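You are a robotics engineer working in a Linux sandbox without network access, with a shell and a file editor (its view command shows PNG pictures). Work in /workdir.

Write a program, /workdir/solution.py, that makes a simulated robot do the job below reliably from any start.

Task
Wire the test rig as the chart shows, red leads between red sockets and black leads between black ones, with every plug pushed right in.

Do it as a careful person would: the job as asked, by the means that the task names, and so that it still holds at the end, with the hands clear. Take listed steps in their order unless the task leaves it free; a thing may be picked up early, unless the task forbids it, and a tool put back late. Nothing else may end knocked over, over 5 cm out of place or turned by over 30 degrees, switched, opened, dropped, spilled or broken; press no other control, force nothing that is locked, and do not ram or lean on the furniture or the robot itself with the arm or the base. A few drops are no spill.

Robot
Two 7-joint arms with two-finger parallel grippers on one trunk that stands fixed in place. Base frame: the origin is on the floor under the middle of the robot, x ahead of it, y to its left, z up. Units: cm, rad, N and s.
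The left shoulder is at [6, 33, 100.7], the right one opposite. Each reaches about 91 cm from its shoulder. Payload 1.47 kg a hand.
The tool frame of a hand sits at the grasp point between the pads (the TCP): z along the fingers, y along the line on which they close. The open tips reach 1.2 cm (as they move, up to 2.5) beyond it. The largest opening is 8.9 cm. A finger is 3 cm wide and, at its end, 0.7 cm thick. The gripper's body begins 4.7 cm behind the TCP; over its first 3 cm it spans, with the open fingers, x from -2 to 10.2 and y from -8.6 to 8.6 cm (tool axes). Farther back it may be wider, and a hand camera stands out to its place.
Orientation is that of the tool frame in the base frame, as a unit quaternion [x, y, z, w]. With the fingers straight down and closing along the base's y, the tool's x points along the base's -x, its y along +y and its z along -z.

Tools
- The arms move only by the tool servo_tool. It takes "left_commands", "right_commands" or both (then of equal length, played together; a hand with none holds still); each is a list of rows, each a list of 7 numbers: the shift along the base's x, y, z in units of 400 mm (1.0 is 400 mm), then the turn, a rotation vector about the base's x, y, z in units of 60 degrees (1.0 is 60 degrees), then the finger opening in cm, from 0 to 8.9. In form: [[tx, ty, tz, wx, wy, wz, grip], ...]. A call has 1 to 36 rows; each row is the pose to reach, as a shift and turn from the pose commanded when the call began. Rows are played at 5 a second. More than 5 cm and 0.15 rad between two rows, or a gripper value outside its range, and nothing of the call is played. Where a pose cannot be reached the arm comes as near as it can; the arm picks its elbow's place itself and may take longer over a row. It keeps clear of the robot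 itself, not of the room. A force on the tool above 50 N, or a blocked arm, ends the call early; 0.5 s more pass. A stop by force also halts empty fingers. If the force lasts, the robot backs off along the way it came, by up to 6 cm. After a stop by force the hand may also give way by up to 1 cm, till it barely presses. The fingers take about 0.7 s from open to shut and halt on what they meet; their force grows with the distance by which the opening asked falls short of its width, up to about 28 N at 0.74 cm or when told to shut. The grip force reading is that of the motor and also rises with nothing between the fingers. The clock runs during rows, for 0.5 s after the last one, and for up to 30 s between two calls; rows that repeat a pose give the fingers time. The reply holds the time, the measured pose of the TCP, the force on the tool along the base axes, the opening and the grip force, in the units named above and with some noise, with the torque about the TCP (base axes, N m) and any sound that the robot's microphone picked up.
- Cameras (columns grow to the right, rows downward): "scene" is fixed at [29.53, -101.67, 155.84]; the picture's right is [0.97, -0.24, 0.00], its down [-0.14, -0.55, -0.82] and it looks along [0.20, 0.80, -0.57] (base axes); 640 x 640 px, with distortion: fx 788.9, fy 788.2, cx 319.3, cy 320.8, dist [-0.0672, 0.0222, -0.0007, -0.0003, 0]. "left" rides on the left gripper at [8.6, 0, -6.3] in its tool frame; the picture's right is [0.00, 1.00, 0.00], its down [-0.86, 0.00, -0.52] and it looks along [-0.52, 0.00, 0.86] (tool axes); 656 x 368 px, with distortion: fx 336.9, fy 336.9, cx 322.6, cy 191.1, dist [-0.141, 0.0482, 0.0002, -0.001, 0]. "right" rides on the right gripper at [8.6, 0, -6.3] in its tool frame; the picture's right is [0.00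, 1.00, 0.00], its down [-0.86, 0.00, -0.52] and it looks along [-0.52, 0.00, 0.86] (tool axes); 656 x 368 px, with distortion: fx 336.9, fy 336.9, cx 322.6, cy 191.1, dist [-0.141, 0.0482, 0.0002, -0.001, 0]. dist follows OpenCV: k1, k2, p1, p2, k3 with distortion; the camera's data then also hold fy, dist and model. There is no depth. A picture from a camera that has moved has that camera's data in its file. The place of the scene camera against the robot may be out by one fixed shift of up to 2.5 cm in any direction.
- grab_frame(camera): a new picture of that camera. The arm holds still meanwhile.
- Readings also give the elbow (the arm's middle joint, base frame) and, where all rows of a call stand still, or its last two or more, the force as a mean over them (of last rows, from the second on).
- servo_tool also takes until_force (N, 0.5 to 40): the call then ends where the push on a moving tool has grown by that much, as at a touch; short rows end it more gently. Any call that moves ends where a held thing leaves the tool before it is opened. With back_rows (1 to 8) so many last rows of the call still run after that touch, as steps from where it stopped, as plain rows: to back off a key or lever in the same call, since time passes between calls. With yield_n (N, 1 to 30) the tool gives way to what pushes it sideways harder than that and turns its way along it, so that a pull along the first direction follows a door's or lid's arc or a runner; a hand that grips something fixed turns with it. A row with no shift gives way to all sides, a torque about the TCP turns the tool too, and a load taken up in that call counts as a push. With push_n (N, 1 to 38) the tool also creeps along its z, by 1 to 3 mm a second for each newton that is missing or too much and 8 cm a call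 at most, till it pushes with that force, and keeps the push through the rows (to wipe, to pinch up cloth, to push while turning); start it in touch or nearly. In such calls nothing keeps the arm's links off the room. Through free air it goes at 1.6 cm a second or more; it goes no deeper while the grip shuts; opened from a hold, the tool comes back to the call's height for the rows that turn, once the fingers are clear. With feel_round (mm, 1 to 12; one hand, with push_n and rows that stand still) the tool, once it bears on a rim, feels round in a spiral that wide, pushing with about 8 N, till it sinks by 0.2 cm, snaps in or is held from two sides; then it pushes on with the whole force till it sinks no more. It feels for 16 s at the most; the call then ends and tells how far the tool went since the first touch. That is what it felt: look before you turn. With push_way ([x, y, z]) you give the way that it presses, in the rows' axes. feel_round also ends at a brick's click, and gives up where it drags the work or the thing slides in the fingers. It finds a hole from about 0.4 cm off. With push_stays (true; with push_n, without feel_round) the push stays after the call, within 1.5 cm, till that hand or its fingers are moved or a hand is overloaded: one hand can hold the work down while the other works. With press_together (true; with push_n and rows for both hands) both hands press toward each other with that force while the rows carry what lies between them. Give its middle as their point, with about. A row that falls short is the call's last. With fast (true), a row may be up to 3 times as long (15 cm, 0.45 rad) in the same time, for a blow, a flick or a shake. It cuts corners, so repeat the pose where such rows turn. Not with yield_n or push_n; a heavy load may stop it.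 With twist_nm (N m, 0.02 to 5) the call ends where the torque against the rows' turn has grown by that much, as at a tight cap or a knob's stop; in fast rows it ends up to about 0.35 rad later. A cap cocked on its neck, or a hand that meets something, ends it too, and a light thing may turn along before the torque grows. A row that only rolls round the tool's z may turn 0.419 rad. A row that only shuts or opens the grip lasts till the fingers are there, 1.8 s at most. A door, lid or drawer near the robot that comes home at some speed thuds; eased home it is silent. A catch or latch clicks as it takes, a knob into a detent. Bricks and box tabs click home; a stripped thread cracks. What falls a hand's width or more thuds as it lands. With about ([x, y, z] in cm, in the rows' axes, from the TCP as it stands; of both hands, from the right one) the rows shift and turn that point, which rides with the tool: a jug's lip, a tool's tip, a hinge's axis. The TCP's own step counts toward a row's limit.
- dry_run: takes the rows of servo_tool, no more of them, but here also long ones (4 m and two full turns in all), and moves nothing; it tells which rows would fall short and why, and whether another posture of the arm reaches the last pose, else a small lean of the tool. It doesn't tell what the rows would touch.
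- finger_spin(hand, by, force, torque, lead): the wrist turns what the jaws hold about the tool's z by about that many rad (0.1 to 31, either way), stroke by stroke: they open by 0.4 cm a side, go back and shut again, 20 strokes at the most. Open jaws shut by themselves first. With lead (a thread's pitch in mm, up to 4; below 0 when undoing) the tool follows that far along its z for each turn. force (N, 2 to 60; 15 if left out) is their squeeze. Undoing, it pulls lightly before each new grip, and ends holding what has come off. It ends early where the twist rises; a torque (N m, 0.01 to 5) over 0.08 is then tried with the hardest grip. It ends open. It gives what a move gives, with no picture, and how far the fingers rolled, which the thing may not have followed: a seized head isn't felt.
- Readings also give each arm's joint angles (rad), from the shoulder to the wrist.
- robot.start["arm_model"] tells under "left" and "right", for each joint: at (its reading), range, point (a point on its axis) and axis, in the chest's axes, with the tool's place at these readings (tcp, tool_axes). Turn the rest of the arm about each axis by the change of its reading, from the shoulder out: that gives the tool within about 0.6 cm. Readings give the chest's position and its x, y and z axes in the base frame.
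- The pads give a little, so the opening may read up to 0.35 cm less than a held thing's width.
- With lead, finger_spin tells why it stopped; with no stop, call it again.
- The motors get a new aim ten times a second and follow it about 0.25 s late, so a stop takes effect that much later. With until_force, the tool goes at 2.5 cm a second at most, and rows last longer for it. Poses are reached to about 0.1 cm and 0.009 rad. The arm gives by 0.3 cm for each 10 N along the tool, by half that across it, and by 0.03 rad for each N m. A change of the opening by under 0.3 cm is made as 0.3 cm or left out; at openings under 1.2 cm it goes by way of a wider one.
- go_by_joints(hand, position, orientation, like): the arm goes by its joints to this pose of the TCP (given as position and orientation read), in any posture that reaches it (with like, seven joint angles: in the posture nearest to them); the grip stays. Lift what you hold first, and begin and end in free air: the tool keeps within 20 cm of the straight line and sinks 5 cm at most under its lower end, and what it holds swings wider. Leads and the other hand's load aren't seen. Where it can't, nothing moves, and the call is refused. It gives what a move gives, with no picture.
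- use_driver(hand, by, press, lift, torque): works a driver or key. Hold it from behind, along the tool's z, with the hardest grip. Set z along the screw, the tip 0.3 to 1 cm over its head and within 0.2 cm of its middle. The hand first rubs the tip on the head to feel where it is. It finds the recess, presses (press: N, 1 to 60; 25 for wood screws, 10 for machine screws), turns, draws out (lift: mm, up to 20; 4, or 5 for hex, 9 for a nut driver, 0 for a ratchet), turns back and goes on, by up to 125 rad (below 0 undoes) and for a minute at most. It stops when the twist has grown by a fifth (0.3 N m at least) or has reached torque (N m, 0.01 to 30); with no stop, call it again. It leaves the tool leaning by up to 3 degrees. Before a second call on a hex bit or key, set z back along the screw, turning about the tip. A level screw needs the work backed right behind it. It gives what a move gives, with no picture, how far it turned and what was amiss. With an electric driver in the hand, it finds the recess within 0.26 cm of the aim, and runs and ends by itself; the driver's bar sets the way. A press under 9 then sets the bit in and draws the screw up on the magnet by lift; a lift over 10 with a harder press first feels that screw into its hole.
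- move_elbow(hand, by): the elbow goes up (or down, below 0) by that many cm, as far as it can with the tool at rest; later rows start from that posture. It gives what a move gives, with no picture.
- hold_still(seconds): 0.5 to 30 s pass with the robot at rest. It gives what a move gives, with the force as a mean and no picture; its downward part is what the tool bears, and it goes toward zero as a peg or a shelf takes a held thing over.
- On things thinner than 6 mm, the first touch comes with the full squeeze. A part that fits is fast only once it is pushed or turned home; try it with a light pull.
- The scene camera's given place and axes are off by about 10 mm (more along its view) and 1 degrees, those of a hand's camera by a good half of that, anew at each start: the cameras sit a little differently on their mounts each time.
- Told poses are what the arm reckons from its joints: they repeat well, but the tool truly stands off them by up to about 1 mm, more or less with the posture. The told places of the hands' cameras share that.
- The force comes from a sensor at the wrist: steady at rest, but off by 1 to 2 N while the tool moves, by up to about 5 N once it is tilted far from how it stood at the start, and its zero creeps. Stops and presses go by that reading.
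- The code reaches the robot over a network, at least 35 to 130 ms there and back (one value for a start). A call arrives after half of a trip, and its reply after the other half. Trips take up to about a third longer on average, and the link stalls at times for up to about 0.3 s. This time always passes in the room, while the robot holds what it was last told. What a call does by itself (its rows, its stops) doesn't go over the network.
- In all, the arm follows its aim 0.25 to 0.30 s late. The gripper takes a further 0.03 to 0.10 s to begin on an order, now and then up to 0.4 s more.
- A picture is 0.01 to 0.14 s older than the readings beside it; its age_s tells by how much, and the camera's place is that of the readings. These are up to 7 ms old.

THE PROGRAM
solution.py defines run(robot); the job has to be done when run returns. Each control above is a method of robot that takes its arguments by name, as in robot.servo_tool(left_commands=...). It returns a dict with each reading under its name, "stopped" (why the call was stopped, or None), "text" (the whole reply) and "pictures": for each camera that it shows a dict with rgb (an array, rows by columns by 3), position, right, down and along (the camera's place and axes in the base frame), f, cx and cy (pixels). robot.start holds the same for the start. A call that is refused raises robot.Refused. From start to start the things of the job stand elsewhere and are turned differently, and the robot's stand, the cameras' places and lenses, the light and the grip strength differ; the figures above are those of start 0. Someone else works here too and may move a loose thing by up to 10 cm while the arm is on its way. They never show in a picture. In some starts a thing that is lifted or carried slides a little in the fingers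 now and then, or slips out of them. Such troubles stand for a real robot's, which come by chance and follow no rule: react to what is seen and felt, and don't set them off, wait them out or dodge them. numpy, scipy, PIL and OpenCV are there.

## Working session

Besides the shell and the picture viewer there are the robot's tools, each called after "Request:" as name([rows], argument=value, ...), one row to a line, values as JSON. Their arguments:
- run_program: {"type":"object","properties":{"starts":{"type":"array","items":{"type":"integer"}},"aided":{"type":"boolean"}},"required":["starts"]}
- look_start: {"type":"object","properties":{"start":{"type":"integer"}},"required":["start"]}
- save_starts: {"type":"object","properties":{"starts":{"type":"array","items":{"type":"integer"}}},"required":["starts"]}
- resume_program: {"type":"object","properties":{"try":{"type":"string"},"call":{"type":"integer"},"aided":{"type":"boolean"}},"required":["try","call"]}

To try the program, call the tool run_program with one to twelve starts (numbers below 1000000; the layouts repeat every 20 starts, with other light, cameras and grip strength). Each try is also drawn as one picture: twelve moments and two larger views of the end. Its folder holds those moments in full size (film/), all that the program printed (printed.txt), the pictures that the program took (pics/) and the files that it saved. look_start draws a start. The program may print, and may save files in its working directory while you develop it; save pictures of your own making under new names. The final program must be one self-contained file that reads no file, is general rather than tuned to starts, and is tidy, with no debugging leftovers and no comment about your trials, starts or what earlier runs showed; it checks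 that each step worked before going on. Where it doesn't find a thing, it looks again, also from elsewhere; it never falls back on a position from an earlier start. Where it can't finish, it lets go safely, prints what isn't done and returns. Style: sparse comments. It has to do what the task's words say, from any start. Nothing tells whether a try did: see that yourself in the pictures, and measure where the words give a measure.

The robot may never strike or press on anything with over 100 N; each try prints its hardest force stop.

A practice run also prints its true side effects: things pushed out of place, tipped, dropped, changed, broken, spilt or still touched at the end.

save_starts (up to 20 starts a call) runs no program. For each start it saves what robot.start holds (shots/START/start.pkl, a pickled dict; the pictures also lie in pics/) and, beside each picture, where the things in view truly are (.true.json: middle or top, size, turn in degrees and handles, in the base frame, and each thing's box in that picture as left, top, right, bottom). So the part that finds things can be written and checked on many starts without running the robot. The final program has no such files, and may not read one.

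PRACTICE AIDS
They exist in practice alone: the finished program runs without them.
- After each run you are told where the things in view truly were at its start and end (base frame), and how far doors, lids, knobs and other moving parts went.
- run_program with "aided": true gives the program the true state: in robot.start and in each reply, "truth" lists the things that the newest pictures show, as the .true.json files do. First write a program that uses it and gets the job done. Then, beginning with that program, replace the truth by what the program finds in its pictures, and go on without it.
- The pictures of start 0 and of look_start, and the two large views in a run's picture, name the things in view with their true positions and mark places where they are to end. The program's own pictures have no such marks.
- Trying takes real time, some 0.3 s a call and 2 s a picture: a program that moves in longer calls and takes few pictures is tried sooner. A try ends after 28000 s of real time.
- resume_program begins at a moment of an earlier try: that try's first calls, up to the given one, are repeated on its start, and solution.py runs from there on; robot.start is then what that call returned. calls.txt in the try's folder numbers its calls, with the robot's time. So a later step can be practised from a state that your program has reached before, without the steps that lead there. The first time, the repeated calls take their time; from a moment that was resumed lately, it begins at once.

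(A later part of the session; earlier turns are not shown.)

```bash
cd /workdir && wc -l src/*.py && cat src/80_job.py
```

```text
   88 src/10_geometry.py
  100 src/20_kinematics.py
   85 src/30_camera.py
  100 src/40_sockets.py
  169 src/50_world.py
  202 src/55_leads.py
  217 src/57_pairing.py
  223 src/60_arm.py
  327 src/70_plan.py
  466 src/80_job.py
 1977 total
# ---------------------------------------------------------------- the job

MAX_SETBACKS = 12


class Job:
    def __init__(self, robot):
        self.robot, self.readings, self.heard_snap = robot, dict(robot.start), False
        self.world = World()
        self.arms = {hand: Arm(self, hand) for hand in HANDS}
        self.left, self.right = self.arms["left"], self.arms["right"]
        self.left.other, self.right.other = self.right, self.left
        # Until the wall has been seen, only the room that the left arm already takes is known to be free.
        self.world.wall = float(max((self.left.kin.balls(self.left.q, WIDE)[0, :, 1] + BALL_RADII).max(), 47.0))
        self.leads = {colour: Leads(colour, self.world) for colour in COLOURS}
        self.setbacks = {task: 0 for task in itertools.product(CHART[::-1], COLOURS)}
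        self.busy, self.task, self.focus = self.left, next(iter(self.setbacks)), 0.0
        self.failed, self.searches, self.shifts = [], 0, 0

    def call(self, name, **arguments):
        reply = getattr(self.robot, name)(**arguments)
        self.readings.update(reply)
        self.heard_snap |= any(line.startswith("heard") and "snap" in line for line in reply["text"].splitlines())
        return reply

    def use(self, arm):
        arm.other.park()
        self.busy = arm
        return arm

    def arm_choices(self):
        return sorted(((arm, 0.4 * (arm is not self.busy) + arm.mishaps) for arm in self.arms.values()),
                      key=lambda choice: choice[1])

    def plugs(self):
        return [plug for leads in self.leads.values() for plug in leads.loose + list(leads.seated.values())]

    def middle(self, link):
        return np.mean([self.world.sockets[key][1] for key in itertools.product(link, COLOURS)])

    # ------------------------------------------------------------ looking

    def look_round(self, y, variant=0, arm=None):
        """Four pictures of the sockets and the bench before them, round one place along the row."""
        world = self.world
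        dx, dy = ((0, 0), (4, -11), (-4, 11), (-9, 0), (9, 0), (0, -24), (0, 24))[variant % 7]
        y = min(y + dy, world.wall - 27)
        if arm is None:
            arm = self.busy if abs(y - self.busy.kin.shoulder[1]) < 42 else self.busy.other
        self.use(arm).set_grip(WIDE)
        side = 1 if arm.pose[0][1] > y else -1
        views = [arm.look_from([world.row + dx - back, y + side * aside, world.bench + 37],
                               [world.row + dx - aim, y + side * aside * 0.7, world.bench])
                 for back, aim, aside in ((20, 10, 9), (4, 11, 9), (4, 11, -9), (20, 12, -9))]
        return [view for view in views if view is not None]

    def find_sockets(self):
        """Find the sockets and calibrate both hand cameras on them; returns the pictures taken."""
        world, top = self.world, self.world.bench + 6.7
        views = [View(self.robot.start["pictures"][hand], arm.mount, hand, arm.grip) for hand, arm in self.arms.items()]
        first = [view.at_height(pixels, top)[0, 0] for view in views for pixels in find_pairs(view, top)]
        if first:
            world.row = float(np.median(first))
        for arm in self.arms.values():
            arm.move(np.r_[arm.pose[0][:2], max(arm.pose[0][2], top + 26)], grip=WIDE)
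        for variant in range(6):
            views += self.look_round(-16, variant, self.right) + self.look_round(22, variant, self.left)
            pairs = match_pairs(views, top)
            if len(pairs) == len(PORTS):
                break
            world.row = float(np.median([places[0, 0] for places, _ in pairs])) if pairs else 45.0 + 7 * variant
            views = views[-8:] if len(pairs) > len(PORTS) else views
        else:
            raise Trouble(f"{len(pairs)} socket pairs were found instead of {len(PORTS)}.")
        sockets, sightings = {}, []
        for port, (places, seen) in zip(PORTS, pairs):
            for k, colour in enumerate(COLOURS):
                sockets[port, colour] = places[k]
                sightings += [(view, (port, colour), pixels[k]) for view, pixels in seen]
        adjust(sockets, sightings, {hand: arm.mount for hand, arm in self.arms.items()})
        for view in views:
            view.place(view.mount)
        world.set_rig(sockets, views)
        return views

    def survey(self):
        world, views = self.world, self.find_sockets()
        amplifier = world.units[0]
        world.wall = max(world.wall, amplifier.middle[1] + amplifier.high[1])
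        wall = find_wall(views, world)
        if wall is None:
            view = self.left.look_from([world.row - 14, world.wall - 18, world.bench + 37],
                                       [world.row - 14, world.wall - 5, world.bench])
            wall = view and find_wall([view], world)
        if wall is not None:
            world.wall = wall - 0.5
        dev("survey", self, wall)
        self.take_in(views)

    def take_in(self, views):
        if len(views) < 2:
            return
        self.world.track(views, self.world.units)
        for view in views:
            add_maps(view, self.world)
        for leads in self.leads.values():
            leads.update(views)
        cords = [plug.cord for plug in self.plugs() if plug.port and plug.cord is not None]
        self.world.arches = np.concatenate([np.zeros((0, 3))] + cords)
        for red, black in itertools.product(*(self.leads[colour].free_leads() for colour in COLOURS)):
            if red[0].cord is not None and black[0].cord is not None:
                votes = lies_over(views, self.world, red[0].cord, black[0].cord)
                if votes:
                    top, bottom = (red, black) if votes > 0 else (black, red)
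                    for plug in top + bottom:
                        plug.under = (plug.under - set(bottom)) | (set(top) if plug in bottom else set())
        dev("seen", self, views)

    # ------------------------------------------------------------ handling a plug

    def look_closer(self, arm, plug, grasp):
        """Check from close by that the plug is still there, and refine its place."""
        views = [arm.look()]
        if arm.move(grasp.p + 3.5 * grasp.retreat, grasp.R, until_force=4):
            raise Trouble("something is in the way over a plug")
        views.append(arm.look())
        for view in views:
            add_maps(view, self.world)
        near = fit_plug(views, self.world, plug.colour, plug.centre, plug.axis, 0.4)
        dev("near", plug, near)
        if near is None and grasp.kind == "ends":
            return
        if near is None or near.score < 0.5 or norm(near.centre - plug.centre) > 1.3 or near.axis @ plug.axis < 0.93:
            raise Trouble("a plug is no longer where it was seen")
        ray = unit(near.centre - views[1].p)
        centre, axis = near.centre + 0.6 * ray * ((plug.centre - near.centre) @ ray), unit(near.axis + 0.5 * plug.axis)
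        lowest = self.world.bench + BARREL_R
        if abs(centre[2] - lowest + 0.1) < 0.32 and abs(axis[2]) < 0.1 and ray[2] < -0.5:
            centre, axis = centre + ray * (lowest - centre[2]) / ray[2], unit(axis * [1, 1, 0])
        plug.centre, plug.axis = centre, axis
        grasp.follow(plug)

    def close_on(self, arm, grasp):
        room = 0.0 if grasp.kind == "ends" else grasp.tip_room(self.world)
        feel = room < 0.7 and grasp.retreat[2] > 0.8
        way = interpolate([arm.pose, (grasp.p + 2.2 * grasp.retreat, grasp.R), (grasp.p + 0.9 * grasp.retreat, grasp.R)])
        way += interpolate([way[-1], (grasp.p - (room + 0.35) * feel * grasp.retreat, grasp.R)], 0.25)
        touched = arm.play(way, until_force=3)
        short = (arm.pose[0] - grasp.p) @ grasp.retreat
        dev("touch", touched, short, room, feel)
        if touched and short > grasp.slack:
            raise Trouble("the fingers met something on their way to a plug")
        if touched or feel:
            arm.move(arm.pose[0] + (0.08 if touched else 0.2) * grasp.retreat)
        arm.set_grip(0)
        if not grasp.holds(arm.width):
            raise Trouble(f"the fingers closed to {arm.width:.1f} cm, which is not the width of the {grasp.kind}")
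        grasp.settle(arm.pose)

    def take(self, plug, plan):
        arm, grasp = self.use(plan.arm), plan.grasp
        arm.set_grip(grasp.opening)
        if not arm.take_posture(plan.posture):
            arm.mishaps += 0.5
            arm.bad_postures.append(plan.posture)
            raise Trouble("the arm found no way to a plug")
        try:
            if grasp.kind != "cord":
                self.look_closer(arm, plug, grasp)
            self.close_on(arm, grasp)
        except Trouble:
            self.failed.append((grasp.p, grasp.R))
            self.let_go(arm, grasp)
            raise

    def let_go(self, arm, grasp):
        arm.set_grip(grasp.opening)
        p, R = arm.pose
        if p[2] < self.world.bench + 12:
            arm.move(p + 5 * unit(UP - 2 * R[:, 2]), until_force=5)

    def route_to_bench(self, arm, grasp, plug, aim):
        others = [other for other in self.plugs() if other not in (plug, plug.mate)]
        clutter = clutter_near(plug, others, self.world.bench, arm.pose[0], 45)[:, :3]
        if plug.mate is not None:
            clutter = np.r_[clutter, [plug.mate.centre, plug.mate.tip, plug.mate.tail]]
        anchor = next((end for end in (plug, plug.mate) if end is not None and end.port), None)
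        routes = ways_to_bench(self.world, grasp, arm.pose, clutter, anchor, aim)[:120]
        safe = (route for route in routes if arm.end_of(interpolate([arm.pose] + route), 0.1) is not None)
        return next((route for route in itertools.islice(safe, 6) if arm.can_follow(route)), None)

    def lay_down(self, arm, grasp, plug, aim=None, way_back=()):
        """Put what the hand holds down on open bench, going as far along `way_back` as that needs."""
        for waypoint in [None, *way_back]:
            if waypoint is not None:
                arm.feel_through([waypoint], 6)
            if arm.width < 0.1:
                break
            route = self.route_to_bench(arm, grasp, plug, aim)
            dev("lay", route and route[-1][0])
            if route is not None and not arm.feel_through(route, 6):
                break
        if arm.width > 0.1:
            p, R = arm.pose
            drop = self.world.bench + PIN_R - (p + R @ grasp.centre)[2]
            way = interpolate([(p, R), (p + drop * UP, R)], 0.4)
            while len(way) > 1 and arm.end_of(way, -1) is None:
                way.pop()
            arm.play(way, until_force=3)
            if grasp.kind != "cord":
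                plug.centre, plug.axis = arm.pose[0] + arm.pose[1] @ grasp.centre, arm.pose[1] @ grasp.axis
        self.let_go(arm, grasp)

    def line_up(self, arm, grasp, key, yaw):
        """Measure the held plug and the hole in one picture; returns the hole's place."""
        for _ in range(4):
            if not grasp.holds(arm.width):
                raise Trouble("a plug slipped out of the fingers")
            view, before, socket = arm.look(), grasp.tip, self.world.sockets[key]
            centre, axis, clear = fit_held(view, arm.pose, grasp.centre, grasp.axis)
            tilt = np.arccos(min(1.0, axis @ grasp.axis))
            hole, plain = find_hole(view, socket)
            dev("held", centre - grasp.centre, axis, tilt, clear, hole - socket, plain)
            if clear.sum() < 1.25 + 2 * tilt:
                centre, axis, tilt = grasp.centre, grasp.axis, 0.0
            grasp.centre, grasp.axis = centre, axis
            moved = plain < 0.65 and self.world.track([view], [self.world.unit_of(key)])
            if norm(grasp.tip - before) < 0.25 and tilt < 0.1 and not moved:
                return hole if plain > 0.65 else socket
            if arm.feel_through([grasp.hover(self.world.sockets[key], yaw)]):
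                raise Trouble("the hand met something over a socket")
        raise Trouble("the plug does not stay still in the fingers")

    def push_home(self, arm, grasp, hole, yaw):
        """Lower the pin into the hole and push; True once it has snapped in."""
        # Coming down the line of sight makes up for the one thing that the picture can't tell.
        way = interpolate([arm.pose, grasp.sighting(hole, yaw, 2.0), grasp.sighting(hole, yaw, 0.7)], 1.0)
        way += interpolate([way[-1], grasp.sighting(hole, yaw, 0.05), grasp.over(hole, yaw, -PIN_L - 0.4)], 0.2)
        self.heard_snap = False
        arm.play(way, until_force=4)
        dev("first", arm.pose[0] - grasp.over(hole, yaw, 0)[0])
        for force in (25, 25, 32):
            level = grasp.over(hole, yaw, 0)[0][2]
            if arm.pose[0][2] > level + 0.6:
                return False
            arm.play([arm.pose] * 8, push_n=force, push_way=(-UP).tolist(), feel_round=4,
                     about=(arm.pose[1] @ grasp.tip + PIN_L / 2 * UP).tolist())
            depth = level - arm.pose[0][2]
            dev("pushed", arm, depth, self.heard_snap)
            if depth < 0.7 or self.heard_snap:
                return depth > 0.7
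            if force < 32:
                arm.set_grip(RELEASE)
                arm.move(arm.pose[0] + 0.4 * UP)
                arm.set_grip(0)
                grasp.centre = grasp.centre - 0.4 * UP @ arm.pose[1]
            if not grasp.holds(arm.width):
                break
        return False

    def insert(self, arm, grasp, key, yaw):
        for _ in range(3):
            if self.push_home(arm, grasp, self.line_up(arm, grasp, key, yaw), yaw):
                return
            arm.move(arm.pose[0] + 2.5 * UP, step=0.5, until_force=14)
            if arm.feel_through([grasp.hover(self.world.sockets[key], yaw)]):
                break
        raise Trouble("a plug did not go home")

    def choose_way(self, arm, grasp, key):
        """The best way on from where the arm now stands that its controller, too, can follow."""
        ways = ways_to_socket(self.world, grasp, key)
        if ways:
            paths = [interpolate([arm.pose] + way.route + way.finish, 5.0, 0.2) for way in ways]
            cost = simulate(arm, [arm.q] * len(ways), paths) + [way.cost for way in ways]
            for i in np.argsort(cost)[:8]:
                dev("way", cost[i], ways[i].yaw, len(ways[i].route))
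                if np.isfinite(cost[i]) and arm.can_follow(ways[i].route + ways[i].finish[:2]):
                    return ways[i]
        return None

    def plug_in(self, plug, port, plan):
        arm, grasp, key = plan.arm, plan.grasp, (port, plug.colour)
        dev("plan", plug, port, plan)
        self.take(plug, plan)
        way, way_back = self.choose_way(arm, grasp, key), []
        try:
            if way is None:
                arm.bad_postures.append(plan.posture)
                raise Trouble("the arm has no way from a plug to its socket")
            for waypoint in way.route:
                stopped = arm.feel_through([waypoint])
                if stopped:
                    arm.mishaps += 0.5
                    raise Trouble(f"a plug could not be carried to its socket ({stopped})")
                way_back.insert(0, waypoint)
            self.insert(arm, grasp, key, way.yaw)
        except Trouble:
            self.failed.append((grasp.p, grasp.R))
            self.lay_down(arm, grasp, plug, self.handy_place(port), way_back)
            raise
        self.leads[plug.colour].seat(plug, port)
        arm.set_grip(RELEASE)
        arm.feel_through(way_out(arm.pose, way.yaw), 4)
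        self.failed, self.searches, self.shifts = [], 0, 0
        for arm in self.arms.values():
            arm.mishaps, arm.bad_postures = 0, []

    def handy_place(self, port):
        """Where along the bench a plug for this port is best laid; near the shoulders, only the middle is handy."""
        socket = self.world.sockets[port, "red"]
        return socket[1] * (0.4 if socket[0] < 56 else 0.7)

    # ------------------------------------------------------------ the order of work

    def grasps_of(self, plug, least_contact=1.0):
        return barrel_grasps(self.world, plug, self.plugs(), self.failed, least_contact)

    def plan_insertion(self, plug, port):
        grasps = self.grasps_of(plug)[:4]
        for lean in (0.28, 0.4):
            grasps += barrel_grasps(self.world, plug, self.plugs(), self.failed, 0.9, [lean])[:1]
        return best_plan(self.arm_choices(), cheapest(grasps),
                         lambda grasp: ways_to_socket(self.world, grasp, (port, plug.colour)))

    def plan_shift(self, plug):
        """How to draw a plug into the open by any hold; of a seated plug, its lead's loose end."""
        near = (self.world, plug, self.plugs(), self.failed)
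        grasps = cord_grasps(*near)[:4]
        if not plug.port:
            grasps += self.grasps_of(plug, 0.6)[:2] + end_grasps(*near)[:6]
        return best_plan(self.arm_choices(), cheapest(grasps),
                         lambda grasp: [Way(0, 0, [(grasp.p + 2 * grasp.retreat, grasp.R)],
                                            [(grasp.p + 3 * grasp.retreat + 5 * UP, grasp.R)])])

    def shift(self, plug, plan, aim=None):
        dev("shift", plug, plan)
        self.shifts += 1
        self.take(plug, plan)
        self.lay_down(plan.arm, plan.grasp, plug, aim)

    def advance(self, choices):
        """Take the best of (cost, link, plug, port): put the plug in, or first move it to where it can be taken."""
        best, shift_plans = (np.inf,), {}
        for cost, link, plug, port in sorted(choices, key=lambda choice: choice[0]):
            if best[0] < cost + 1.5:
                break
            plan = self.plan_insertion(plug, port)
            dev("option", cost, plug, port, plan)
            if plan is not None and cost + plan.cost < best[0]:
                best = (cost + plan.cost, link, plug, port, plan, False)
            strain = 6.5 if plan is None else plan.cost - plan.grasp.cost
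            cost += 1.3 + 1.5 * self.shifts + min(strain, 6.5)
            if cost < best[0] and plug not in shift_plans:
                plan = shift_plans[plug] = self.plan_shift(plug)
                if plan is not None and cost + plan.grasp.cost < best[0]:
                    best = (cost + plan.grasp.cost, link, plug, port, plan, True)
        if len(best) == 1:
            raise Missing("no way was found to take a plug")
        _, link, plug, port, plan, shift_first = best
        self.task, self.focus = (link, plug.colour), 0.5 * (plug.centre[1] + self.middle(link))
        if shift_first:
            out_of_reach = plan.grasp.kind == "barrel" and self.world.rig_distance(plug.centre) > 3
            aim = self.handy_place(port) if out_of_reach or self.shifts else None
            self.focus = plug.centre[1] - 4 if aim is None else 0.5 * (aim + plug.centre[1])
            self.setbacks[self.task] += 0.5
            self.shift(plug, plan, aim)
        else:
            self.plug_in(plug, port, plan)

    def finish_lead(self, link, end):
        self.task, self.focus = (link, end.colour), self.middle(link) + 4
        if end.mate is not None and (end.surety > 0.7 or self.searches > 2):
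            self.advance([(0, link, end.mate, PARTNER[end.port])])
            return
        plan = self.plan_shift(end) if self.searches % 3 == 2 else None
        if plan is not None:
            self.shift(end, plan)
        raise Missing(f"the other end of a {end.colour} lead was not found")

    def beginnings(self, leads):
        """Ways to begin a lead of one colour, as (cost, link, plug, port)."""
        world = self.world
        links = [link for link in CHART if not any(port in leads.seated for port in link)]
        groups = leads.free_leads()

        def misfit(link, group):
            return (np.mean([plug.centre[1] for plug in group]) - self.middle(link) - 10) ** 2 + 1e4 * (len(group) == 1)

        count = min(len(links), len(groups))
        matches = min((list(zip(some, others)) for some in itertools.combinations(links, count)
                       for others in itertools.permutations(groups, count)),
                      key=lambda match: sum(misfit(*pair) for pair in match))
        for link, group in matches:
            setbacks = self.setbacks[link, leads.colour]
            gaps = [float(world.rig_distance(plug.centre)) for plug in group]
            covered = any(top.port is None for plug in group for top in plug.under)
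            # From right to left, the finished leads hang clear of the plugs that are still to be taken.
            cost = (2.5 * CHART[::-1].index(link) + 4 * covered + 0.08 * min(*gaps, 15)
                    + 0.3 * setbacks + 4 * (len(group) == 1) + sum(8 * max(0, 0.8 - plug.score) for plug in group))
            # Close to the shoulder, a hand reaches OUT only from the right, so the red plug has to go in first.
            if "OUT" in link and leads.colour == "black" and "OUT" not in self.leads["red"].seated:
                cost += 3 + 4 * (world.sockets["OUT", "red"][0] < 56)
            for plug, gap in zip(group, gaps) if setbacks < MAX_SETBACKS else ():
                later = 0.5 * (gap > min(gaps))
                if plug.mate is not None:
                    # The cord will draw the second plug toward the rig.
                    drawn = Plug(plug.colour, plug.mate.centre + 2.5 * AHEAD, plug.mate.axis)
                    later += min([3.2] + [grasp.cost for grasp in barrel_grasps(world, drawn, [], [])])
                yield cost + later, link, plug, link[1]
                yield cost + later + 1.2, link, plug, link[0]

    def undone(self):
        return [(link, colour) for link, colour in self.setbacks
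                if not all(port in self.leads[colour].seated for port in link)]

    def to_do(self):
        return [task for task in self.undone() if self.setbacks[task] < MAX_SETBACKS]

    def step(self):
        for link, colour in self.to_do():
            for port in link:
                if port in self.leads[colour].seated:
                    return self.finish_lead(link, self.leads[colour].seated[port])
        self.task = self.to_do()[0]
        self.focus = self.middle(self.task[0]) + 6
        choices = [choice for leads in self.leads.values() for choice in self.beginnings(leads)]
        if not choices:
            raise Missing("no free lead was found")
        return self.advance(choices)

    def withdraw(self):
        for arm in (self.busy, self.busy.other):
            arm.set_grip(max(arm.grip, RELEASE))
            arm.get_clear()
            arm.park()

    def work(self):
        self.survey()
        while self.to_do():
            variant = 0
            try:
                self.step()
            except Trouble as trouble:
                print(f"{'-'.join(self.task[0])}, {self.task[1]}: {trouble}")
                self.setbacks[self.task] += 1
                if isinstance(trouble, Missing):
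                    self.searches += 1
                    variant = self.searches - 1
            self.busy.get_clear()
            self.take_in(self.look_round(self.focus, variant))
            if not self.to_do():
                for link in CHART[::2]:
                    self.take_in(self.look_round(self.middle(link)))


def run(robot):
    job = Job(robot)
    try:
        job.work()
    except Trouble as trouble:
        print(trouble)
    finally:
        job.withdraw()
    for link, colour in job.undone():
        print(f"Not done: the {colour} lead from {link[0]} to {link[1]}.")
```

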